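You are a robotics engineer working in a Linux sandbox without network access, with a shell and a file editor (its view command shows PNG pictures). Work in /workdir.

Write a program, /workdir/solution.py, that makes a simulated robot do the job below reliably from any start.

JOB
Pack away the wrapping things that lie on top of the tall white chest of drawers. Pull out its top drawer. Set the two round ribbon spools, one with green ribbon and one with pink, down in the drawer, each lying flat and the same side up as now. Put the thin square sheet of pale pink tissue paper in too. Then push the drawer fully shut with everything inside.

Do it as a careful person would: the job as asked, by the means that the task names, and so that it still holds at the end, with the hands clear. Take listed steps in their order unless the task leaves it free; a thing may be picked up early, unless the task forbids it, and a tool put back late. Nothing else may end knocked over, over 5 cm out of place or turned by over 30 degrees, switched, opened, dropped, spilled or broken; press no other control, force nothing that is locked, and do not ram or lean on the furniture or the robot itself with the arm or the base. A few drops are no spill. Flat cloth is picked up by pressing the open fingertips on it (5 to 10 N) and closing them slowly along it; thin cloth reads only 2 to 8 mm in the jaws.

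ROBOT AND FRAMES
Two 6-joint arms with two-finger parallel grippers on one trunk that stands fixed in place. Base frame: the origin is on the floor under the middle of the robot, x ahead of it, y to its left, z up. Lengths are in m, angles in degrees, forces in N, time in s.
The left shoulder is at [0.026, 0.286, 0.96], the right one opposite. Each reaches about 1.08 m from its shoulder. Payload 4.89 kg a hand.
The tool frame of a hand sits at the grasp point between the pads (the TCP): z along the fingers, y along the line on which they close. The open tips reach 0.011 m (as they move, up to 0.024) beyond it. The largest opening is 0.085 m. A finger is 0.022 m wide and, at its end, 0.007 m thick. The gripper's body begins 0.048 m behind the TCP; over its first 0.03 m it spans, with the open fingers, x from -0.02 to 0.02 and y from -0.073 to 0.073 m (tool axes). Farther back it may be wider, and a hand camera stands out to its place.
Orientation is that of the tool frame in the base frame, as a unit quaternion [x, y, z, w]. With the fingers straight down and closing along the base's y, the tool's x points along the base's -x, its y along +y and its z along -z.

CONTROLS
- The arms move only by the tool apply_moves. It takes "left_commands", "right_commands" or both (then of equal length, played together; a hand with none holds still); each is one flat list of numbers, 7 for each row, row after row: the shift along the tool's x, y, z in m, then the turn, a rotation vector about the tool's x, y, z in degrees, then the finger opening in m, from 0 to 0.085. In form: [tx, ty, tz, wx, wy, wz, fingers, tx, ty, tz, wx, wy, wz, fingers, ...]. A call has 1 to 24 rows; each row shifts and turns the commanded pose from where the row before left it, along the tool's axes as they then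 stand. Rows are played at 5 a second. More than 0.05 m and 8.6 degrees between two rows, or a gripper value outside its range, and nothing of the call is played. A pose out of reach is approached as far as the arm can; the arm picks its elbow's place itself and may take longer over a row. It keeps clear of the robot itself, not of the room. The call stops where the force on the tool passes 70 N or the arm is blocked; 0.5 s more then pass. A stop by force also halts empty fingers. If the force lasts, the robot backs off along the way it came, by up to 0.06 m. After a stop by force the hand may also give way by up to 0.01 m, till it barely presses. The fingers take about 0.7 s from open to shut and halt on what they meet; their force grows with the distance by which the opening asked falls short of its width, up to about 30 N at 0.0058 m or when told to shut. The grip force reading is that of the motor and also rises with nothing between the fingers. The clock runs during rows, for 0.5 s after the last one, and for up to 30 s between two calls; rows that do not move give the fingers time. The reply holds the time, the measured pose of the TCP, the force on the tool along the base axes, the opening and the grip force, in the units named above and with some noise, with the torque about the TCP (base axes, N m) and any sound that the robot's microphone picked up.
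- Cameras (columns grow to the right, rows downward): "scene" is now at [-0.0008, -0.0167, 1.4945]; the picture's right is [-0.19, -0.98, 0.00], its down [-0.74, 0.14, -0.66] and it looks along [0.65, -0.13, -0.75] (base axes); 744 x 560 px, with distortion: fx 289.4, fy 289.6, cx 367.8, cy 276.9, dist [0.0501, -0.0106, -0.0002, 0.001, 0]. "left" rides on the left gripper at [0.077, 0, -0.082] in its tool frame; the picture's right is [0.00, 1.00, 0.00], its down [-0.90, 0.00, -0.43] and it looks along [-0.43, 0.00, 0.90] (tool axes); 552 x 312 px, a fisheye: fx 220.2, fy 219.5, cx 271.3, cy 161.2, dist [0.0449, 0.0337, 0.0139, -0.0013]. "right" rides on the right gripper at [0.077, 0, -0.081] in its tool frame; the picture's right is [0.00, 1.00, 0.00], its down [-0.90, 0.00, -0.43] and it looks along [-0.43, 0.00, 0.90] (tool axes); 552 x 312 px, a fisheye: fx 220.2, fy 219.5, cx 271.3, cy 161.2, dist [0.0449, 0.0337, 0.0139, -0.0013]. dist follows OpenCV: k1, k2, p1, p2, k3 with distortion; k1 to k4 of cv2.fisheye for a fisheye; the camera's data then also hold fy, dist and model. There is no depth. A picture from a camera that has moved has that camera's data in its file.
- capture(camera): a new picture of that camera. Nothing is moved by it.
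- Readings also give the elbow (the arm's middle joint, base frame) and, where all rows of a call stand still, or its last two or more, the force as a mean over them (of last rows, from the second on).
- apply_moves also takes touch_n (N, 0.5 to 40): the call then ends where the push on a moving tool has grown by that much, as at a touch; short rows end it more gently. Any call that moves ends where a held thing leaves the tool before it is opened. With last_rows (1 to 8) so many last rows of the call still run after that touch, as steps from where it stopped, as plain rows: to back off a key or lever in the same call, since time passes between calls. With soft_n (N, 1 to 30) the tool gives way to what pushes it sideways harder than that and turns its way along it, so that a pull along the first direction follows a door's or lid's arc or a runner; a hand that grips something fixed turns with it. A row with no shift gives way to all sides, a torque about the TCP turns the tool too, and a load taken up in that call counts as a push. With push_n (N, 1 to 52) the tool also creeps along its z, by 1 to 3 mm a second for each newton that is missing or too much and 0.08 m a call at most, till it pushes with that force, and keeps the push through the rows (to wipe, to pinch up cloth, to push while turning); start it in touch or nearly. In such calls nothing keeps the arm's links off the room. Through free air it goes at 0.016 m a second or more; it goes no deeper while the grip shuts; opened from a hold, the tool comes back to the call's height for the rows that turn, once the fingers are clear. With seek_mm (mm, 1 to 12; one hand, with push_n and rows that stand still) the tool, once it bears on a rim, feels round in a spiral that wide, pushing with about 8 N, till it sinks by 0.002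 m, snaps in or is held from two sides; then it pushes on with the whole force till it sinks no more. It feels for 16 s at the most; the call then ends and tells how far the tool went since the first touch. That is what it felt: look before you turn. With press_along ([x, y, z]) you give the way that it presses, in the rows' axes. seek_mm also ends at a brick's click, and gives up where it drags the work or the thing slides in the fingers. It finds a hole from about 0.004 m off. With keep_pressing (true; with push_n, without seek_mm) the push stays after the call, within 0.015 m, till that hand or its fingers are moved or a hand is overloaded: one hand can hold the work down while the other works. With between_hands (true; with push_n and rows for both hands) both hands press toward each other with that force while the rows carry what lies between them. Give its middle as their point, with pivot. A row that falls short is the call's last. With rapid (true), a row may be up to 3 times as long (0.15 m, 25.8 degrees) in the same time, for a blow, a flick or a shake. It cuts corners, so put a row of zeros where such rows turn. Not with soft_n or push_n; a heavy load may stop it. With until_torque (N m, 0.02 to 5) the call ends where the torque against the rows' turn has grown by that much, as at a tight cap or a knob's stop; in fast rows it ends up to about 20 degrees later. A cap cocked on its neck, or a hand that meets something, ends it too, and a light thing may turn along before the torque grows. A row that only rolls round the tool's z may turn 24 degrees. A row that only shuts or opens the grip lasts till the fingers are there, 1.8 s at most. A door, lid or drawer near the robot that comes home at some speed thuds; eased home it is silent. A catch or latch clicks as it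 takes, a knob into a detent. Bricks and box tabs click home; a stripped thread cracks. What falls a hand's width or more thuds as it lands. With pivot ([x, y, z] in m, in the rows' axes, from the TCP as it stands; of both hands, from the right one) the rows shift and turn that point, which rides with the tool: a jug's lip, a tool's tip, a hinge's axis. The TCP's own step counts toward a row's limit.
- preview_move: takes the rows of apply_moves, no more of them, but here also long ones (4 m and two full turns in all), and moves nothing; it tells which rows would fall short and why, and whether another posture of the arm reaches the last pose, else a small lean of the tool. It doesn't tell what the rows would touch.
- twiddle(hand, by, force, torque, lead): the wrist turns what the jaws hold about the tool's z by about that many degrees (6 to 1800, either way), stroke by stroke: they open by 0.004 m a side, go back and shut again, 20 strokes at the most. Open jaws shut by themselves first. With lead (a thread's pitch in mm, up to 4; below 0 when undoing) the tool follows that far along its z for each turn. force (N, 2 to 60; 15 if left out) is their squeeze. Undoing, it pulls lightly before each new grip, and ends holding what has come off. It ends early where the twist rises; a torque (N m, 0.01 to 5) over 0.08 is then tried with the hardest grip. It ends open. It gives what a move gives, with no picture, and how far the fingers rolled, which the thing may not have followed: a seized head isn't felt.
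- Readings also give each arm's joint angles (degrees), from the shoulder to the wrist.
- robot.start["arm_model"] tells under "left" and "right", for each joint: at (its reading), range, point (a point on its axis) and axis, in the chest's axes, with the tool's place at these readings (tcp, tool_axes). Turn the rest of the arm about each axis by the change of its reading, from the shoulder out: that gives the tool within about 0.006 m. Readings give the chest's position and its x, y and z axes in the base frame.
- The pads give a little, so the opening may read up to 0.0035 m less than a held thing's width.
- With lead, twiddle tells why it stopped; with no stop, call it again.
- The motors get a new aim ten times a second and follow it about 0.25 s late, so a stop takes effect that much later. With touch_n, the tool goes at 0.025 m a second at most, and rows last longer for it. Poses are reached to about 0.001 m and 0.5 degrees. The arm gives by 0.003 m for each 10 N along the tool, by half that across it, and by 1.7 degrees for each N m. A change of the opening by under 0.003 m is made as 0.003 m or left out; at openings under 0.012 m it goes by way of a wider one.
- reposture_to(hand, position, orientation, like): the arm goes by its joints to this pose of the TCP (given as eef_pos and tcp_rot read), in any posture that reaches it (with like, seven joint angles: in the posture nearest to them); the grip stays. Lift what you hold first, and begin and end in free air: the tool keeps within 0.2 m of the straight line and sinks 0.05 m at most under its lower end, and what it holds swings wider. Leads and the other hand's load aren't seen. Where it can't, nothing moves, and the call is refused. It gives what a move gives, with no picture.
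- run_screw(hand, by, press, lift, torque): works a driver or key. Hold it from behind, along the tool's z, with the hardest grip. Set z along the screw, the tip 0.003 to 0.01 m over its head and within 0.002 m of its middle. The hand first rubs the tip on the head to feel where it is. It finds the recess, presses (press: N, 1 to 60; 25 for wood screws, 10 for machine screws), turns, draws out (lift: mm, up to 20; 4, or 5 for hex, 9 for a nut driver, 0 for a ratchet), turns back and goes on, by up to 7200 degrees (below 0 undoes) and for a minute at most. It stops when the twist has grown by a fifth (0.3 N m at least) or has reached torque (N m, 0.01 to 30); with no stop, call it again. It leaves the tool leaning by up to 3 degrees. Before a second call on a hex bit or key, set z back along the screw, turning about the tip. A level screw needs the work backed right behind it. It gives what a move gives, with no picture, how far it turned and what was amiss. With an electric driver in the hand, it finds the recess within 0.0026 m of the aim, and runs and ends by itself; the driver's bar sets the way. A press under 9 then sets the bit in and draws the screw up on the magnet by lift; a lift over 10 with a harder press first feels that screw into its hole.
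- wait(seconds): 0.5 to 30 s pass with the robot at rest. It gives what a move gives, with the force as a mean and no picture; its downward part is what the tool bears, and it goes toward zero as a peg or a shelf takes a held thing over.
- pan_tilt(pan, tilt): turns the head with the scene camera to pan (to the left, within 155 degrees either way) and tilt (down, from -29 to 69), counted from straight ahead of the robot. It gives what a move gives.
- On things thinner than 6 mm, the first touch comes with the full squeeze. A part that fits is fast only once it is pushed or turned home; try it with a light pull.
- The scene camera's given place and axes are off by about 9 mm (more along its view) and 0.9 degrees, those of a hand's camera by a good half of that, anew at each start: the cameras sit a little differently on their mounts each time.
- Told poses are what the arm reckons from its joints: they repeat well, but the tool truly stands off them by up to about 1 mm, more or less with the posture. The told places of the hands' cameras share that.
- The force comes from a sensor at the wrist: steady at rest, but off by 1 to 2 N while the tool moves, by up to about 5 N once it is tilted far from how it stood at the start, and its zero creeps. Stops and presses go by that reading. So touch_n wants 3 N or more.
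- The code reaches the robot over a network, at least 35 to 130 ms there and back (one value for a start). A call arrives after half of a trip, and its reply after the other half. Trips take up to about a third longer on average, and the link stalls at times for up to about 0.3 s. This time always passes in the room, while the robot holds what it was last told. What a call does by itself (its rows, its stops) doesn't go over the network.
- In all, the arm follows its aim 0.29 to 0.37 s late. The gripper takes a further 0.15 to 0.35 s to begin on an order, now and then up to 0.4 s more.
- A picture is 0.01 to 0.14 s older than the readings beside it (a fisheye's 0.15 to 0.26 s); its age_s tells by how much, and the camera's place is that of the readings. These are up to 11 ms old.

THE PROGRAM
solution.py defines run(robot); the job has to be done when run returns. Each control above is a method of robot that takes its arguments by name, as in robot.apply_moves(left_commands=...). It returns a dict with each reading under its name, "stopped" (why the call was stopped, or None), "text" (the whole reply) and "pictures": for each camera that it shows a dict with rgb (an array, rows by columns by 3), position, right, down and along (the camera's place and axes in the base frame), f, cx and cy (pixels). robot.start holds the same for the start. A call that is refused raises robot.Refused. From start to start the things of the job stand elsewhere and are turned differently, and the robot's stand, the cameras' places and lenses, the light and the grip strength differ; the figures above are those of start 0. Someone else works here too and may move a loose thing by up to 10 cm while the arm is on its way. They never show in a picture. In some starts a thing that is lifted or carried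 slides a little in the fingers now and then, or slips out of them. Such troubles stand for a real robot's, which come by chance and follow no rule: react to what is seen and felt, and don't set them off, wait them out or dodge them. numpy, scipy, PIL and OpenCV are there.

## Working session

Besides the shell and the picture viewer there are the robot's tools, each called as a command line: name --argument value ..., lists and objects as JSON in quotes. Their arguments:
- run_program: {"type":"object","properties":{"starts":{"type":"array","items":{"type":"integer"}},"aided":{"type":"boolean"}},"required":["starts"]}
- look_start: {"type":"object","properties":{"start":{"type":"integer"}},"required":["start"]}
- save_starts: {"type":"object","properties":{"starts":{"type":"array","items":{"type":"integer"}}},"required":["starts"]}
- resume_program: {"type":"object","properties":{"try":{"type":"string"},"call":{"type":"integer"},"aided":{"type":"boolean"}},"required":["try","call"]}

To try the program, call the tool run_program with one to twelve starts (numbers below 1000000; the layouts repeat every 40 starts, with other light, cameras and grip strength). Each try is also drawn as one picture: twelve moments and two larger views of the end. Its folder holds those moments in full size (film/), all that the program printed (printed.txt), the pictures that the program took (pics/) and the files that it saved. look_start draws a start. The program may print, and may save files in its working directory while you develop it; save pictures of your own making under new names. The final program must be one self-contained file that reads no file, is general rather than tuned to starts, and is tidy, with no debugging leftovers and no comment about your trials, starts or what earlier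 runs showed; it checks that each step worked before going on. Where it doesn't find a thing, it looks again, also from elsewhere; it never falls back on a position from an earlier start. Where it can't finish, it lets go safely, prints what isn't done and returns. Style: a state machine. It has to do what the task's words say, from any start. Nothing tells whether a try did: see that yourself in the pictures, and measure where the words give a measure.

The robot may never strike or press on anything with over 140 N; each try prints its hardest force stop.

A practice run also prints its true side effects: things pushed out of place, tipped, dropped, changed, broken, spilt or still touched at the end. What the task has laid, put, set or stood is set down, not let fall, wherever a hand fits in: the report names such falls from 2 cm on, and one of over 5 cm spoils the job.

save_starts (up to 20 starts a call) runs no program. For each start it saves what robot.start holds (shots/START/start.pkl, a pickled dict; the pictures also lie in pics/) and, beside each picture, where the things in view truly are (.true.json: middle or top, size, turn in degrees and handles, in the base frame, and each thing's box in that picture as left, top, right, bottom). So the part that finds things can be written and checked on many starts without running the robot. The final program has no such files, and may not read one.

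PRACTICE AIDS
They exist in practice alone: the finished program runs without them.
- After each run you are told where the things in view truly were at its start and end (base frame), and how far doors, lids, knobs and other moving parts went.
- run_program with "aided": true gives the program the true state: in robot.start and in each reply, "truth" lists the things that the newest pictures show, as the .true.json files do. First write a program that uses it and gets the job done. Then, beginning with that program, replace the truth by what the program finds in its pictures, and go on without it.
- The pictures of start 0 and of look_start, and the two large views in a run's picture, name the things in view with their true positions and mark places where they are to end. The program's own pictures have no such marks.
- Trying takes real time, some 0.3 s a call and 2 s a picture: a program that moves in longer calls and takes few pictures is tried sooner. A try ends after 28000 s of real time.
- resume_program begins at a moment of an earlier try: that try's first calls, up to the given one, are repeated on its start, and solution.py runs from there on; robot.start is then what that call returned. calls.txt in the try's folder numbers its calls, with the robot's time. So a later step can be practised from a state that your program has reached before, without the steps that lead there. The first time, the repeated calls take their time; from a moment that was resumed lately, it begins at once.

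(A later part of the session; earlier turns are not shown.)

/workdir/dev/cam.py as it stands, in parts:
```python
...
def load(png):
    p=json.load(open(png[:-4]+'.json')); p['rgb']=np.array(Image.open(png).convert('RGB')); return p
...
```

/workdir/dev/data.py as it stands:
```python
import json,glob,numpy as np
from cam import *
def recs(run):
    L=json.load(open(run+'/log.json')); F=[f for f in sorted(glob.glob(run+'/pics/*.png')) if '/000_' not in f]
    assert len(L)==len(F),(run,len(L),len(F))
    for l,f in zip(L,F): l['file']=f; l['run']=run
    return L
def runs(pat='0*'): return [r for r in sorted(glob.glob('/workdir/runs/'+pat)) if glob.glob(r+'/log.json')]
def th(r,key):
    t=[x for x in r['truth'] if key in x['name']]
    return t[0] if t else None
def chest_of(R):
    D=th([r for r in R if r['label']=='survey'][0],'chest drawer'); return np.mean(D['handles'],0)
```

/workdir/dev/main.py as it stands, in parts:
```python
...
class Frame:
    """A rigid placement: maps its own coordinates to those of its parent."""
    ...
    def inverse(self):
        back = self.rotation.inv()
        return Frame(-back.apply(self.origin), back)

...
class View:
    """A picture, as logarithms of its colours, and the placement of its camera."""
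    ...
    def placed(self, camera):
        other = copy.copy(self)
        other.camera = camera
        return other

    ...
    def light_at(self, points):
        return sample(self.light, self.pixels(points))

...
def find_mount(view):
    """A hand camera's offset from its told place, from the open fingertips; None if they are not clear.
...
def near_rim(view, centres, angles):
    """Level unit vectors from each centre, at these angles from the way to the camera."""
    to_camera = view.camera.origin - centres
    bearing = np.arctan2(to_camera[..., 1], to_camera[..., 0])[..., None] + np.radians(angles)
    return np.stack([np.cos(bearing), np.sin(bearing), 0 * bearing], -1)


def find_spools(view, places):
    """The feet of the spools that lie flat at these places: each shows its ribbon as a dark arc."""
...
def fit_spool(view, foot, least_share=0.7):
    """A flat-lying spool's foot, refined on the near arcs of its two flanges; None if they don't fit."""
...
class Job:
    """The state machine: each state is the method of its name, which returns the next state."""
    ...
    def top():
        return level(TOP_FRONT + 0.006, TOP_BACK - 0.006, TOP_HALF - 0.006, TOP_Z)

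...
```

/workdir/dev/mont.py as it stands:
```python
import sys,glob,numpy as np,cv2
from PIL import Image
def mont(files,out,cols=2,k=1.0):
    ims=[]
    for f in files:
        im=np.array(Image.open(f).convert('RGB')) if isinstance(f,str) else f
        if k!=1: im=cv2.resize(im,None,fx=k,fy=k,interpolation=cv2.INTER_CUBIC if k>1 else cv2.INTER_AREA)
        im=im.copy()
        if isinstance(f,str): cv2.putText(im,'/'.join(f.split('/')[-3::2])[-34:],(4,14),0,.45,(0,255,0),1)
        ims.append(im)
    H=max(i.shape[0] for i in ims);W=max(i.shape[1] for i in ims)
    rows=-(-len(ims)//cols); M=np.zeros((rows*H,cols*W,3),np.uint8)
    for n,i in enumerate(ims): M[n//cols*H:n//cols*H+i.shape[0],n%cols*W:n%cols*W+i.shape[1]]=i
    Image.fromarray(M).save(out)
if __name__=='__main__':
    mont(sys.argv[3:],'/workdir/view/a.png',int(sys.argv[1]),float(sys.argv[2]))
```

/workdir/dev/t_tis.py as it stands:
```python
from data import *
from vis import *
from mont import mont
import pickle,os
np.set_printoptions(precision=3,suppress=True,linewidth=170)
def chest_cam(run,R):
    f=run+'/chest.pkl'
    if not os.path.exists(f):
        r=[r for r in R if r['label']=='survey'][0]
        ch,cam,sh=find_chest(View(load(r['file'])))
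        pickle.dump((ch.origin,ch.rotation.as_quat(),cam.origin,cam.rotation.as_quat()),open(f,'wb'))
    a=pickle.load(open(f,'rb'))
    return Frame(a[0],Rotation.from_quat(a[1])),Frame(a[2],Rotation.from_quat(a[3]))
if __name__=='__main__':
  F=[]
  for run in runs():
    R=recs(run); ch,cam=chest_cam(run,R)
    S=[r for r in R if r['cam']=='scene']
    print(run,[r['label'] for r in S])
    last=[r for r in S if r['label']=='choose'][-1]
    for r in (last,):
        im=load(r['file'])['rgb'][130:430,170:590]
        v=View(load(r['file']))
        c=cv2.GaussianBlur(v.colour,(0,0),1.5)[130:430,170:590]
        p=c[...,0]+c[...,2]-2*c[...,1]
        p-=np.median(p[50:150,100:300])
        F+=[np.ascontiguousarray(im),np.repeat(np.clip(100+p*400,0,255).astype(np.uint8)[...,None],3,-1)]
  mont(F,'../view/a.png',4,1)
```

run_program --starts '[49,57,53,54,55,56]'

```text
start 49: the program ran to its end; ended at 164 s after 91 calls; force stops 0; side effects: none; picture: runs/009_start49/film.png
truly, at the start (base frame, m): top craft chest drawer middle [0.903, 0.03, 0.81], slid to 0.0 (shut 0.0, open 0.343); spool of green ribbon middle [1.007, -0.239, 0.96], turned -52.0 degrees; spool of pink ribbon middle [0.914, -0.017, 0.96], turned 0.0 degrees; pink tissue paper middle [0.9, 0.17, 0.95], its own corners [[0.765, 0.284, 0.95], [0.786, 0.035, 0.95], [1.035, 0.056, 0.95], [1.014, 0.305, 0.95]], 100% lying open
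truly, at the end (base frame, m): top craft chest drawer middle [0.903, 0.03, 0.81], slid to 0.0 (shut 0.0, open 0.343); spool of pink ribbon middle [0.966, -0.242, 0.779], turned -105.0 degrees; pink tissue paper middle [0.96, 0.163, 0.779], its own corners [[0.939, 0.021, 0.79], [1.015, 0.128, 0.77], [1.013, 0.235, 0.774], [0.95, 0.207, 0.772]], 37% lying open
truly, parts that move: top craft chest drawer slides from 0 (shut) to 343 (open) mm: 0 at the start, 0 to 317 on the way, 0 at the end; second craft chest drawer slides from 0 (shut) to 343 (open) mm: 0 at the start, 0 to 0 on the way, 0 at the end
REACH_SPOOL: the spool is not in sight of the hand
REACH_SPOOL: the spool is not in sight of the hand
Done.

start 57: the program ran to its end; ended at 144 s after 74 calls; force stops 0; side effects: none; picture: runs/009_start57/film.png
truly, at the start (base frame, m): top craft chest drawer middle [0.803, 0.03, 0.81], slid to 0.0 (shut 0.0, open 0.343); spool of green ribbon middle [0.841, -0.13, 0.96], turned 26.0 degrees; spool of pink ribbon middle [0.953, -0.197, 0.96], turned -125.0 degrees; pink tissue paper middle [0.8, 0.17, 0.95], its own corners [[0.665, 0.284, 0.95], [0.686, 0.035, 0.95], [0.935, 0.056, 0.95], [0.914, 0.305, 0.95]], 100% lying open
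truly, at the end (base frame, m): top craft chest drawer middle [0.803, 0.03, 0.81], slid to 0.0 (shut 0.0, open 0.343); spool of green ribbon middle [0.861, -0.24, 0.779], turned -76.0 degrees; spool of pink ribbon middle [0.864, -0.144, 0.779], turned 140.0 degrees; pink tissue paper middle [0.825, 0.171, 0.781], its own corners [[0.842, 0.071, 0.793], [0.774, 0.124, 0.78], [0.883, 0.2, 0.775], [0.792, 0.211, 0.784]], 32% lying open
truly, parts that move: top craft chest drawer slides from 0 (shut) to 343 (open) mm: 0 at the start, 0 to 315.8 on the way, 0 at the end; second craft chest drawer slides from 0 (shut) to 343 (open) mm: 0 at the start, 0 to 0 on the way, 0 at the end
Done.

start 53: the program ran to its end; ended at 169 s after 106 calls; force stops 0; side effects: none; picture: runs/009_start53/film.png
truly, at the start (base frame, m): top craft chest drawer middle [0.853, -0.02, 0.81], slid to 0.0 (shut 0.0, open 0.343); spool of green ribbon middle [0.866, -0.318, 0.96], turned -166.0 degrees; spool of pink ribbon middle [0.75, -0.109, 0.96], turned 39.0 degrees; pink tissue paper middle [0.85, 0.12, 0.95], its own corners [[0.715, 0.234, 0.95], [0.736, -0.015, 0.95], [0.985, 0.006, 0.95], [0.964, 0.255, 0.95]], 100% lying open
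truly, at the end (base frame, m): top craft chest drawer middle [0.853, -0.02, 0.81], slid to 0.0 (shut 0.0, open 0.343); spool of green ribbon middle [0.915, -0.196, 0.779], turned 105.0 degrees; spool of pink ribbon middle [0.915, -0.29, 0.779], turned -66.0 degrees; pink tissue paper middle [0.894, 0.113, 0.78], its own corners [[0.932, 0.001, 0.77], [0.873, 0.056, 0.775], [0.971, 0.18, 0.774], [0.817, 0.184, 0.777]], 36% lying open
truly, parts that move: top craft chest drawer slides from 0 (shut) to 343 (open) mm: 0 at the start, 0 to 317.5 on the way, 0 at the end; second craft chest drawer slides from 0 (shut) to 343 (open) mm: 0 at the start, 0 to 0 on the way, 0 at the end
REACH_SPOOL: the spool is not in sight of the hand
REACH_SPOOL: the spool is not in sight of the hand
REACH_SPOOL: the spool is not in sight of the hand
REACH_SPOOL: the spool is not in sight of the hand
Done.

start 54: the program ran to its end; ended at 212 s after 133 calls; force stops 0; side effects: none; picture: runs/009_start54/film.png
truly, at the start (base frame, m): top craft chest drawer middle [0.803, 0.03, 0.81], slid to 0.0 (shut 0.0, open 0.343); spool of green ribbon middle [0.904, -0.173, 0.96], turned -16.0 degrees; spool of pink ribbon middle [0.813, -0.275, 0.96], turned 158.0 degrees; pink tissue paper middle [0.8, 0.17, 0.95], its own corners [[0.665, 0.284, 0.95], [0.686, 0.035, 0.95], [0.935, 0.056, 0.95], [0.914, 0.305, 0.95]], 100% lying open
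truly, at the end (base frame, m): top craft chest drawer middle [0.485, 0.03, 0.81], slid to 0.318 (shut 0.0, open 0.343); spool of green ribbon middle [0.548, -0.241, 0.799], turned -111.0 degrees; top craft chest drawer inside top [0.546, 0.03, 0.769], turned -90.0 degrees; spool of pink ribbon middle [0.546, -0.239, 0.779], turned 68.0 degrees; pink tissue paper middle [0.545, 0.174, 0.781], its own corners [[0.542, 0.044, 0.799], [0.562, 0.109, 0.77], [0.598, 0.233, 0.771], [0.499, 0.247, 0.776]], 34% lying open
truly, parts that move: top craft chest drawer slides from 0 (shut) to 343 (open) mm: 0 at the start, 0 to 318 on the way, 318 at the end; second craft chest drawer slides from 0 (shut) to 343 (open) mm: 0 at the start, 0 to 0 on the way, 0 at the end
CARRY_SPOOL ['heard: thud']
CARRY_SPOOL: the right arm was stopped: stopped in row 18 (right hand): the held thing left the tool; the commanded pose is now the measured one
REACH_SPOOL: the spool is not in sight of the hand
REACH_SPOOL: the spool is not in sight of the hand
REACH_SPOOL: the spool is not in sight of the hand
REACH_SPOOL: the spool is not in sight of the hand
REACH_SPOOL: the spool is not in sight of the hand
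REACH_SPOOL: the spool is not in sight of the hand
REACH_SPOOL: the spool is not in sight of the hand
SET_SPOOL_DOWN: the spool is not seen lying flat
Not done: 2 spool(s) not seen lying flat in the drawer; the tissue paper not seen in the drawer; the drawer not pushed shut

start 55: the program ran to its end; ended at 141 s after 74 calls; force stops 0; side effects: none; picture: runs/009_start55/film.png
truly, at the start (base frame, m): top craft chest drawer middle [0.853, 0.03, 0.81], slid to 0.0 (shut 0.0, open 0.343); spool of green ribbon middle [0.862, -0.199, 0.96], turned 71.0 degrees; spool of pink ribbon middle [0.897, -0.333, 0.96], turned -40.0 degrees; pink tissue paper middle [0.85, 0.17, 0.95], its own corners [[0.715, 0.283, 0.95], [0.736, 0.034, 0.95], [0.985, 0.056, 0.95], [0.964, 0.305, 0.95]], 100% lying open
truly, at the end (base frame, m): top craft chest drawer middle [0.853, 0.03, 0.81], slid to 0.0 (shut 0.0, open 0.343); pink tissue paper middle [0.884, 0.169, 0.78], its own corners [[0.865, 0.029, 0.775], [0.908, 0.139, 0.77], [0.929, 0.27, 0.773], [0.822, 0.211, 0.779]], 52% lying open
truly, parts that move: top craft chest drawer slides from 0 (shut) to 343 (open) mm: 0 at the start, 0 to 317.5 on the way, 0 at the end; second craft chest drawer slides from 0 (shut) to 343 (open) mm: 0 at the start, 0 to 0 on the way, 0 at the end
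Done.

start 56: the program ran to its end; ended at 147 s after 75 calls; force stops 0; side effects: none; picture: runs/009_start56/film.png
truly, at the start (base frame, m): top craft chest drawer middle [0.903, -0.02, 0.81], slid to 0.0 (shut 0.0, open 0.343); spool of green ribbon middle [0.974, -0.176, 0.96], turned -170.0 degrees; spool of pink ribbon middle [0.848, -0.268, 0.96], turned -156.0 degrees; pink tissue paper middle [0.9, 0.12, 0.95], its own corners [[0.765, 0.233, 0.95], [0.786, -0.016, 0.95], [1.035, 0.006, 0.95], [1.014, 0.255, 0.95]], 100% lying open
truly, at the end (base frame, m): top craft chest drawer middle [0.903, -0.02, 0.81], slid to 0.0 (shut 0.0, open 0.343); spool of pink ribbon middle [0.965, -0.293, 0.779], turned 113.0 degrees; pink tissue paper middle [0.91, 0.107, 0.785], its own corners [[0.849, 0.029, 0.77], [0.973, 0.057, 0.781], [0.902, 0.214, 0.77], [0.929, 0.124, 0.77]], 32% lying open
truly, parts that move: top craft chest drawer slides from 0 (shut) to 343 (open) mm: 0 at the start, 0 to 317.8 on the way, 0 at the end; second craft chest drawer slides from 0 (shut) to 343 (open) mm: 0 at the start, 0 to 0 on the way, 0 at the end
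Done.
```

```bash
cd /workdir/runs; cut -c1-230 009_start54/say.txt | head -120
```

```text
== 0.0 FIND_CHEST target None drawn 0.0000 inside []
   1.5 left 4  [0.4001, 0.3999, 1.2196] w 0.0851 F [0.4, 0.1, -0.2]  
   3.2 right 5  [0.3992, -0.3598, 1.2197] w 0.0851 F [-0.3, 0.3, 0.3]  
   picture 1 scene
== 4.3 TAKE_KNOB target None drawn 0.0000 inside []
   7.9 right 11  [-0.0898, -0.1753, 0.8887] w 0.0851 F [1.2, -1.0, 0.3]  
   picture 2 right
   9.4 right 2  [-0.0358, -0.1985, 0.8368] w 0.0851 F [0.5, -0.7, 0.3]  
   12.1 right 16 {'touch_n': 5} [-0.0124, -0.1985, 0.8372] w 0.0851 F [0.1, -0.4, 0.5] stopped in row 10 (right hand): the force on the tool changed by as much as was asked; the commanded pose now lies on the row's line, as far al
   13.0 right 1  [-0.0208, -0.1975, 0.8372] w 0.0851 F [1.2, -0.3, 0.5]  
   15.1 right 3  [-0.0222, -0.1982, 0.8389] w 0.0339 F [-6.1, -2.4, 4.5]  
== 15.1 PULL_DRAWER target None drawn 0.0000 inside []
   19.2 right 17 {'soft_n': 8} [-0.3397, -0.1977, 0.8387] w 0.0339 F [5.7, 0.0, 4.8]  
   21.9 right 3  [-0.3402, -0.1977, 0.8385] w 0.0851 F [1.5, -0.5, 0.5]  
   24.1 right 7  [-0.3682, -0.1805, 1.0479] w 0.0851 F [1.4, -0.3, 0.0]  
   26.4 right 8  [-0.2569, -0.39, 1.2214] w 0.0851 F [-0.4, 0.1, 0.4]  
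== 26.4 TAKE_STOCK target None drawn 0.3191 inside []
   picture 3 scene
== 26.4 REACH_SPOOL target [0.1593, -0.3052, 0.95] drawn 0.3191 inside []
   29.3 right 10  [0.0998, -0.3114, 1.074] w 0.0851 F [1.3, -0.5, 0.2]  
   picture 4 right
   30.6 right 2  [0.1292, -0.3086, 1.0154] w 0.0851 F [0.5, -0.5, 0.0]  
   picture 5 right
   33.5 right 6 {'touch_n': 5} [0.1549, -0.3059, 0.9712] w 0.0851 F [0.9, -0.6, 0.3]  
   picture 6 right
== 33.5 GRIP_SPOOL target [0.154, -0.3063, 0.95] drawn 0.3191 inside []
   35.9 right 3  [0.1549, -0.3059, 0.9712] w 0.0632 F [0.9, -0.6, 0.3]  
== 35.9 CARRY_SPOOL target [0.154, -0.3063, 0.95] drawn 0.3191 inside []
   37.0 right 2  [0.1541, -0.3061, 1.0026] w 0.0632 F [1.1, -0.1, -0.7]  
   41.3 right 20  [-0.1093, -0.2693, 0.8925] w 0.0563 F [-0.2, -0.5, 1.1] stopped in row 18 (right hand): the held thing left the tool; the commanded pose is now the measured one ['heard: thud']
== 41.3 RECOVER target [0.154, -0.3063, 0.95] drawn 0.3191 inside []
   43.2 right 3  [-0.1093, -0.2693, 0.8925] w 0.0851 F [-0.1, -0.1, 1.3]  
   44.9 right 5  [-0.1115, -0.2443, 1.0501] w 0.0851 F [-0.2, -0.4, 0.9]  
   48.2 right 13  [-0.2564, -0.39, 1.2201] w 0.0851 F [-0.1, 0.0, 0.1]  
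== 48.2 TAKE_STOCK target [0.154, -0.3063, 0.95] drawn 0.3191 inside []
   picture 7 scene
== 48.2 REACH_SPOOL target [0.2502, -0.2026, 0.95] drawn 0.3191 inside []
   51.8 right 13  [0.1905, -0.2139, 1.0756] w 0.0851 F [0.7, -0.2, -0.2]  
   picture 8 right
   53.0 right 2  [0.2229, -0.2106, 1.014] w 0.0851 F [0.6, -0.1, 0.1]  
   picture 9 right
== 53.0 RECOVER target [0.2463, -0.2051, 0.95] drawn 0.3191 inside []
   54.5 right 3  [0.1971, -0.2157, 1.0573] w 0.0851 F [0.8, -0.4, -0.3]  
   57.8 right 13  [-0.2565, -0.3896, 1.2187] w 0.0851 F [-0.4, 0.1, 0.5]  
== 57.8 TAKE_STOCK target [0.2463, -0.2051, 0.95] drawn 0.3191 inside []
   picture 10 scene
== 57.8 REACH_SPOOL target [0.25, -0.2026, 0.95] drawn 0.3191 inside []
   61.3 right 13  [0.1899, -0.2136, 1.0746] w 0.0851 F [0.6, 0.1, -0.7]  
   picture 11 right
   62.6 right 2  [0.2218, -0.2108, 1.0149] w 0.0851 F [0.5, -0.5, 0.2]  
   picture 12 right
== 62.6 RECOVER target [0.2464, -0.2052, 0.95] drawn 0.3191 inside []
   64.0 right 3  [0.1976, -0.215, 1.0585] w 0.0851 F [1.0, -0.3, -0.1]  
   67.5 right 13  [-0.2581, -0.3884, 1.2194] w 0.0851 F [-0.3, 0.5, 0.2]  
== 67.5 TAKE_STOCK target [0.2464, -0.2052, 0.95] drawn 0.3191 inside []
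   picture 13 scene
== 67.5 REACH_SPOOL target [0.2502, -0.2027, 0.95] drawn 0.3191 inside []
   71.0 right 13  [0.1913, -0.2133, 1.0766] w 0.0851 F [0.5, -0.3, 0.2]  
   picture 14 right
   72.3 right 2  [0.2224, -0.2093, 1.0148] w 0.0851 F [0.8, -0.3, 0.2]  
   picture 15 right
== 72.3 RECOVER target [0.2462, -0.2047, 0.95] drawn 0.3191 inside []
   73.8 right 3  [0.1977, -0.2149, 1.0577] w 0.0851 F [1.1, -0.1, -0.5]  
   77.1 right 13  [-0.2583, -0.3889, 1.2204] w 0.0851 F [-0.4, 0.1, 0.1]  
== 77.1 TAKE_STOCK target [0.2462, -0.2047, 0.95] drawn 0.3191 inside []
   picture 16 scene
== 77.1 REACH_SPOOL target [0.2501, -0.2027, 0.95] drawn 0.3191 inside []
   81.5 right 13  [0.1906, -0.2171, 1.0721] w 0.0851 F [0.7, -0.2, -0.1]  
   picture 17 right
   82.9 right 2  [0.221, -0.2098, 1.0145] w 0.0851 F [0.4, -0.4, -0.1]  
   picture 18 right
== 82.9 RECOVER target [0.2453, -0.2057, 0.95] drawn 0.3191 inside []
   85.2 right 3  [0.1968, -0.2139, 1.0571] w 0.0851 F [0.6, -0.2, 0.2]  
   88.5 right 13  [-0.257, -0.3903, 1.2204] w 0.0851 F [0.0, 0.5, 0.2]  
== 88.5 TAKE_STOCK target [0.2453, -0.2057, 0.95] drawn 0.3191 inside []
   picture 19 scene
== 88.5 REACH_SPOOL target [0.25, -0.2024, 0.95] drawn 0.3191 inside []
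   92.4 right 13  [0.1912, -0.2159, 1.0751] w 0.0851 F [0.6, 0.0, -0.5]  
   picture 20 right
   93.7 right 2  [0.2216, -0.2099, 1.015] w 0.0851 F [0.3, -0.2, 0.0]  
   picture 21 right
== 93.7 RECOVER target [0.2457, -0.2054, 0.95] drawn 0.3191 inside []
   95.1 right 3  [0.1969, -0.2149, 1.0576] w 0.0851 F [0.7, 0.0, -0.5]  
   98.4 right 13  [-0.2561, -0.3902, 1.2203] w 0.0851 F [-0.3, 0.1, 0.7]  
== 98.4 TAKE_STOCK target [0.2457, -0.2054, 0.95] drawn 0.3191 inside []
   picture 22 scene
== 98.4 REACH_SPOOL target [0.2501, -0.2026, 0.95] drawn 0.3191 inside []
   102.8 right 13  [0.1916, -0.2172, 1.0752] w 0.0851 F [0.6, -0.2, -0.3]  
   picture 23 right
   104.1 right 2  [0.2204, -0.2098, 1.0146] w 0.0851 F [0.6, -0.1, 0.2]  
   picture 24 right
== 104.1 RECOVER target [0.2451, -0.2054, 0.95] drawn 0.3191 inside []
   105.6 right 3  [0.1951, -0.2151, 1.0575] w 0.0851 F [0.8, 0.0, -0.5]  
   109.0 right 13  [-0.2574, -0.3887, 1.2197] w 0.0851 F [-0.2, 0.8, 0.5]  
== 109.0 TAKE_STOCK target [0.2451, -0.2054, 0.95] drawn 0.3191 inside []
   picture 25 scene
== 109.0 REACH_SPOOL target [0.2501, -0.2027, 0.95] drawn 0.3191 inside []
   113.6 right 13  [0.1908, -0.215, 1.0734] w 0.0851 F [0.5, -0.1, 0.2]  
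   picture 26 right
   114.8 right 2  [0.22, -0.21, 1.0151] w 0.0851 F [0.6, 0.0, -0.1]  
   picture 27 right
== 114.8 RECOVER target [0.2449, -0.2055, 0.95] drawn 0.3191 inside []
   116.3 right 3  [0.1958, -0.2153, 1.0576] w 0.0851 F [0.8, -0.3, -0.6]  
   119.6 right 13  [-0.258, -0.3881, 1.2203] w 0.0851 F [0.0, 0.0, 0.6]  
== 119.6 TAKE_STOCK target [0.2449, -0.2055, 0.95] drawn 0.3191 inside []
   picture 28 scene
== 119.6 REACH_SPOOL target [0.2501, -0.2025, 0.95] drawn 0.3191 inside []
   123.1 right 13  [0.1904, -0.2154, 1.0721] w 0.0851 F [0.5, 0.0, 0.4]  
   picture 29 right
   124.4 right 2  [0.2237, -0.2092, 1.0152] w 0.0851 F [0.5, 0.2, -0.1]  
   picture 30 right
   127.2 right 5 {'touch_n': 5} [0.2456, -0.2052, 0.9711] w 0.0851 F [0.8, 0.1, 0.0]  
   picture 31 right
== 127.2 GRIP_SPOOL target [0.2454, -0.2047, 0.95] drawn 0.3191 inside []
   129.8 right 3  [0.2455, -0.2051, 0.9712] w 0.0632 F [0.6, -0.5, 0.2]  
== 129.8 CARRY_SPOOL target [0.2454, -0.2047, 0.95] drawn 0.3191 inside []
   130.9 right 2  [0.2452, -0.2051, 1.0036] w 0.0632 F [0.9, -0.1, -0.7]  
   135.9 right 21  [-0.1092, -0.2699, 0.8106] w 0.0632 F [0.0, -0.9, 5.2]  
== 135.9 SET_SPOOL_DOWN target [0.2454, -0.2047, 0.95] drawn 0.3191 inside []
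   136.9 right 11 {'touch_n': 3.5} [-0.1093, -0.2699, 0.8107] w 0.0632 F [0.5, -0.7, 2.1] stopped in row 2 (right hand): the force on the tool changed by as much as was asked; the commanded pose now lies on the row's line, as far 
```

View /workdir/runs/009_start54/film.png

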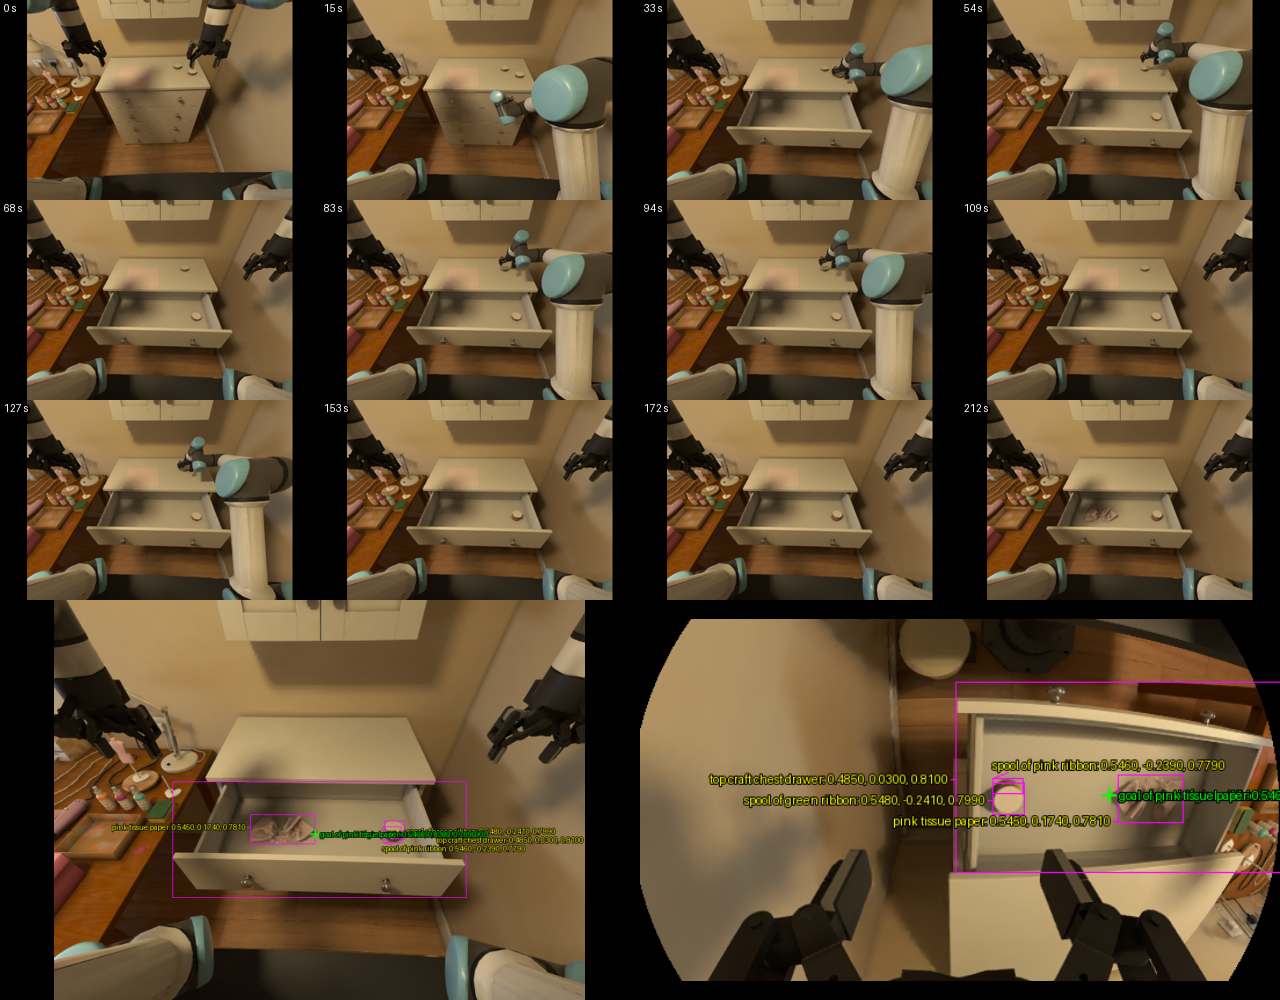

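```bash
cd /workdir/dev; cat > d2.py <<'E'
from data import *
import main as M
from scipy.spatial.transform import Rotation
from mont import mont
np.set_printoptions(precision=4,suppress=True,linewidth=170)
def fr(a): return M.Frame(a[0],Rotation.from_quat(a[1]))
_m={}
def hand_pose(r):
    s=r['cam']; return fr([r['last'][s+'_eef_pos'],r['last'][s+'_tcp_rot']])
def mount_of(R,side):
    k=(R[0]['run'],side)
    if k not in _m:
        _m[k]=None
        for r in R:
            if r['cam']==side and r['last'][side+'_grip_width']>.08:
                v=M.View(load(r['file'])); _m[k]=M.find_mount(v.placed(hand_pose(r).inverse()*v.camera))
                if _m[k]: break
    return _m[k] or M.Frame()
def view_of(R,r):
    v=M.View(load(r['file']))
    if r['cam']=='scene': return v.placed(fr(r['scene']))
    return v.placed(fr(r['chest']).inverse()*v.camera*mount_of(R,r['cam']))
def score(view,places):
    feet=places.reshape(-1,3)
    rim = feet[:, None] + M.SPOOL_RADIUS * M.near_rim(view, feet, np.linspace(-60, 60, 7))
    ground, ribbon, flange = (view.light_at(rim + h * M.SPOOL_HEIGHT * M.Z) for h in (-0.45, 0.55, 1.45))
    darkness = np.clip(np.nan_to_num(np.minimum(ground, flange) - ribbon, nan=-1.0), -0.3, 1.0)
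    return feet,np.sort(darkness, -1)[:, 1:5].mean(-1)
E
cat > t1.py <<'E'
from d2 import *
bad=[]
for run in runs('009*'):
    R=recs(run)
    for r in R:
        if r['label']=='REACH_SPOOL':
            z=hand_pose(r).origin[2]
            if z<.99: continue
            v=view_of(R,r); f=M.find_spools(v,M.Job.top())
            if not f:
                feet,s=score(v,M.Job.top()); i=np.argsort(-s)[0]; T=np.array(r['target']); near=np.linalg.norm(feet-T,axis=1)<.012
                print(r['file'][-36:],z,feet[i]-T,s[i],s[near].max(),M.fit_spool(v,T))
                bad.append(r['file'])
mont([bad[0],bad[2],bad[3],bad[-1]],'../view/a.png',2,1.3)
E
python3 t1.py
```

```text
/runs/009_start49/pics/048_right.png 1.0155 [-0.0077  0.0004  0.    ] 0.74009013 0.74009013 [ 0.2482 -0.2696  0.95  ]
/runs/009_start49/pics/058_right.png 1.0159 [-0.0072  0.0007  0.    ] 0.7654114 0.7654114 [ 0.2479 -0.2692  0.95  ]
/runs/009_start53/pics/045_right.png 1.0146 [-0.006   0.0014  0.    ] 0.7717222 0.7717222 [ 0.1563 -0.2976  0.95  ]
/runs/009_start53/pics/054_right.png 1.0156 [-0.0052  0.0024  0.    ] 0.75732315 0.75732315 [ 0.1564 -0.298   0.95  ]
/runs/009_start53/pics/063_right.png 1.0154 [-0.0055  0.0026  0.    ] 0.7394694 0.7394694 [ 0.1564 -0.2982  0.95  ]
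/runs/009_start53/pics/072_right.png 1.0148 [-0.0057  0.0019  0.    ] 0.73614895 0.73614895 [ 0.1562 -0.2982  0.95  ]
/runs/009_start54/pics/041_right.png 1.014 [-0.0083  0.0001  0.    ] 0.7241417 0.7241417 [ 0.2454 -0.2051  0.95  ]
/runs/009_start54/pics/050_right.png 1.0149 [-0.0084  0.0002  0.    ] 0.7259432 0.7259432 [ 0.2452 -0.2048  0.95  ]
/runs/009_start54/pics/059_right.png 1.0148 [-0.0082 -0.0003  0.    ] 0.765078 0.765078 [ 0.2449 -0.2046  0.95  ]
/runs/009_start54/pics/069_right.png 1.0145 [-0.0073  0.0007  0.    ] 0.75821817 0.75821817 [ 0.2452 -0.205   0.95  ]
/runs/009_start54/pics/079_right.png 1.015 [-0.0077  0.0004  0.    ] 0.7594403 0.7594403 [ 0.2451 -0.2046  0.95  ]
/runs/009_start54/pics/088_right.png 1.0146 [-0.0071  0.0004  0.    ] 0.74453366 0.74453366 [ 0.2455 -0.2049  0.95  ]
/runs/009_start54/pics/096_right.png 1.0151 [-0.0069  0.0005  0.    ] 0.7243905 0.7243905 [ 0.2455 -0.2051  0.95  ]
```

View /workdir/view/a.png

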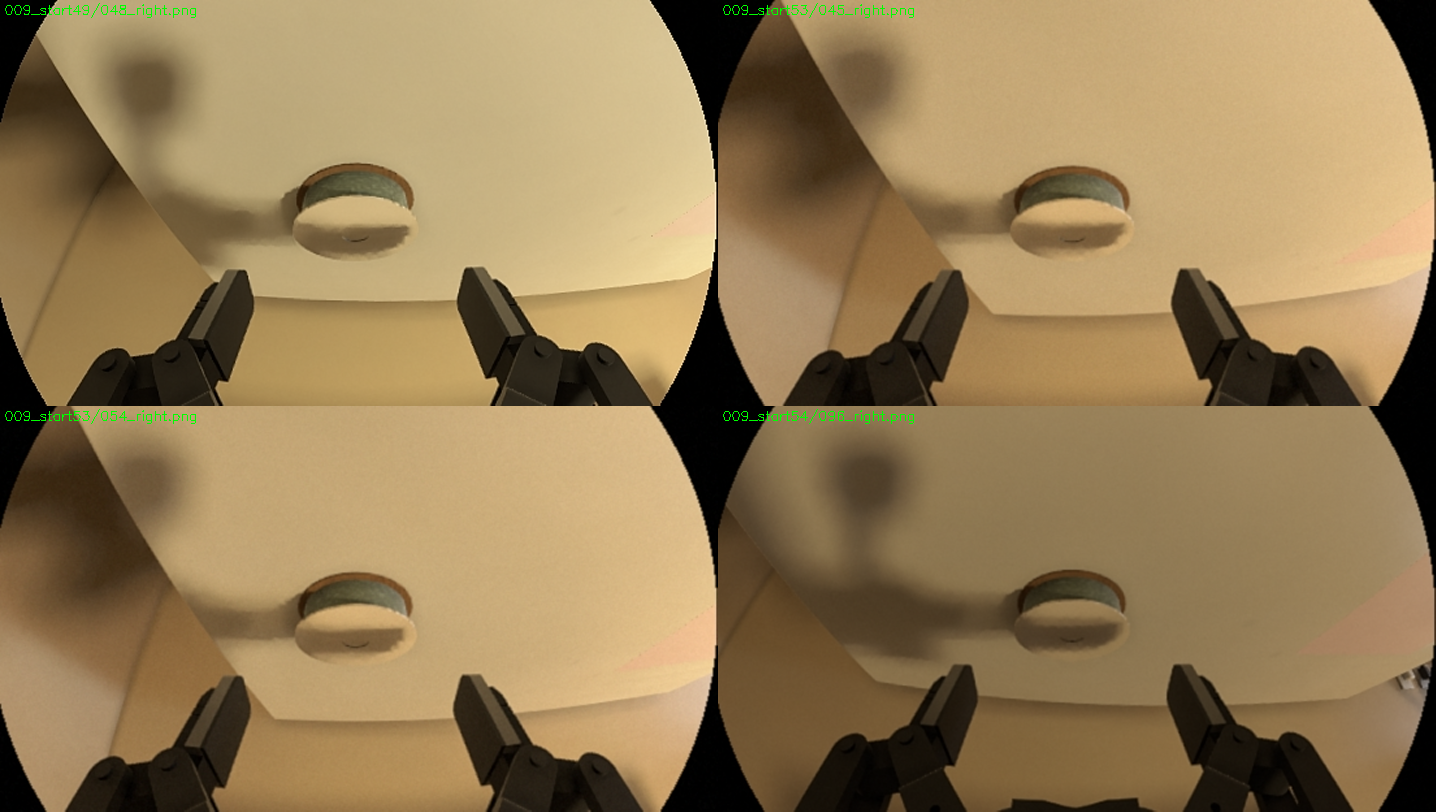

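```bash
cd /workdir/dev; cat > t2.py <<'E'
from t_tis import chest_cam
from d2 import *
F=[]
for run in runs('00[67]*')[::2]:
    R=recs(run); ch,cam=chest_cam(run,R); cam=M.Frame(cam.origin,cam.rotation)
    r=[r for r in R if r['label']=='tissue1' and r['cam']=='scene'][0]
    F.append(np.ascontiguousarray(load(r['file'])['rgb'][60:372,100:652]))
    for lab in ('tissue0','tissue1'):
        r=[r for r in R if r['label']==lab and r['cam']=='left'][0]
        F.append(r['file'])
mont(F,'../view/a.png',3,.8)
E
python3 t2.py; grep -h -A8 "PINCH_TISSUE" ../runs/009*/say.txt | cut -c1-150 | grep -v "==" | head -40
```

```text
   121.7 left 21 {'push_n': 7} [0.1318, 0.1394, 0.9764] w 0.0021 F [0.7, -0.9, 7.5]  
   123.1 left 3  [0.1236, 0.1409, 1.0216] w 0.0021 F [0.2, -0.6, -0.4]  
   131.1 left 33  [-0.1408, 0.1293, 0.8243] w 0.0021 F [0.1, -0.9, 0.6]  
   133.7 left 12 {'touch_n': 4} [-0.1406, 0.1295, 0.797] w 0.0021 F [0.0, -0.1, 2.1] stopped in row 10 (left hand): the force on the tool changed by a
   135.8 left 3  [-0.1407, 0.1295, 0.7965] w 0.0497 F [-0.2, -0.5, 0.1]  
   138.2 left 8  [-0.1407, 0.1296, 1.05] w 0.0497 F [0.1, -0.2, 0.2]  
--
   127.3 left 21 {'push_n': 7} [0.1364, 0.143, 0.9748] w 0.002 F [-1.1, 0.9, 8.6]  
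   128.5 left 3  [0.1362, 0.1431, 1.0203] w 0.002 F [-0.2, 0.0, -0.2]  
   136.7 left 34  [-0.1397, 0.1307, 0.8232] w 0.002 F [-0.6, 0.1, 0.5]  
   139.2 left 12 {'touch_n': 4} [-0.1398, 0.1307, 0.7952] w 0.002 F [-0.7, 0.0, 2.2] stopped in row 10 (left hand): the force on the tool changed by a
   141.1 left 3  [-0.1396, 0.1306, 0.7944] w 0.0499 F [0.0, 0.3, 0.5]  
   143.3 left 8  [-0.1394, 0.131, 1.0512] w 0.0503 F [-0.7, 0.1, -0.6]  
--
   191.8 left 21 {'push_n': 7} [0.1323, 0.143, 0.9748] w 0.0019 F [-1.0, 0.2, 6.6]  
   193.1 left 3  [0.1319, 0.143, 1.0212] w 0.0019 F [-0.2, -0.1, -0.4]  
   201.3 left 34  [-0.1414, 0.1306, 0.8234] w 0.0019 F [-0.2, 0.3, 0.4]  
   203.9 left 12 {'touch_n': 4} [-0.1404, 0.1311, 0.7958] w 0.0019 F [-0.4, 0.3, 1.6] stopped in row 10 (left hand): the force on the tool changed by 
   206.2 left 3  [-0.1404, 0.131, 0.796] w 0.0499 F [-0.2, 0.0, 0.1]  
   208.5 left 8  [-0.1409, 0.1306, 1.0497] w 0.0499 F [-0.2, 0.4, -0.3]  
--
   98.5 left 21 {'push_n': 7} [0.1366, 0.1433, 0.976] w 0.002 F [0.0, 0.1, 7.3]  
   99.9 left 3  [0.1365, 0.1432, 1.0226] w 0.002 F [-0.2, 0.2, -0.4]  
   108.2 left 34  [-0.1406, 0.1307, 0.8246] w 0.002 F [0.1, 0.2, 1.1]  
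   110.7 left 12 {'touch_n': 4} [-0.14, 0.1304, 0.7951] w 0.002 F [0.1, 0.4, 1.9] stopped in row 10 (left hand): the force on the tool changed by as m
   112.9 left 3  [-0.1401, 0.1304, 0.7955] w 0.05 F [0.0, 0.1, 0.6]  
   115.2 left 8  [-0.1416, 0.1299, 1.0497] w 0.05 F [-0.1, -0.1, 0.9]  
--
   104.9 left 21 {'push_n': 7} [0.1318, 0.1403, 0.9765] w 0.002 F [-0.3, 0.4, 6.7]  
   106.2 left 3  [0.1231, 0.1424, 1.0227] w 0.002 F [-0.2, 0.2, 0.8]  
   114.1 left 33  [-0.1402, 0.1299, 0.8245] w 0.0017 F [0.0, 0.2, 0.8]  
   116.7 left 12 {'touch_n': 4} [-0.1404, 0.1298, 0.7954] w 0.0017 F [-0.4, -0.2, 2.2] stopped in row 10 (left hand): the force on the tool changed by
   118.7 left 3  [-0.1404, 0.1299, 0.7956] w 0.0505 F [-0.2, 0.0, 0.4]  
   121.0 left 8  [-0.141, 0.1292, 1.0502] w 0.0505 F [0.0, -0.2, -0.2]  
--
   98.4 left 21 {'push_n': 7} [0.1359, 0.1428, 0.975] w 0.0021 F [-0.2, -0.7, 8.4]  
   99.8 left 3  [0.1356, 0.1431, 1.0214] w 0.0021 F [0.0, -0.8, 0.0]  
   108.3 left 34  [-0.1403, 0.1307, 0.8247] w 0.0021 F [0.1, -0.3, 0.9]  
   110.9 left 12 {'touch_n': 4} [-0.14, 0.1308, 0.795] w 0.0021 F [0.4, 0.5, 2.6] stopped in row 10 (left hand): the force on the tool changed by as m
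   113.3 left 3  [-0.1401, 0.1308, 0.7952] w 0.0504 F [0.6, -0.1, 1.3]  
```

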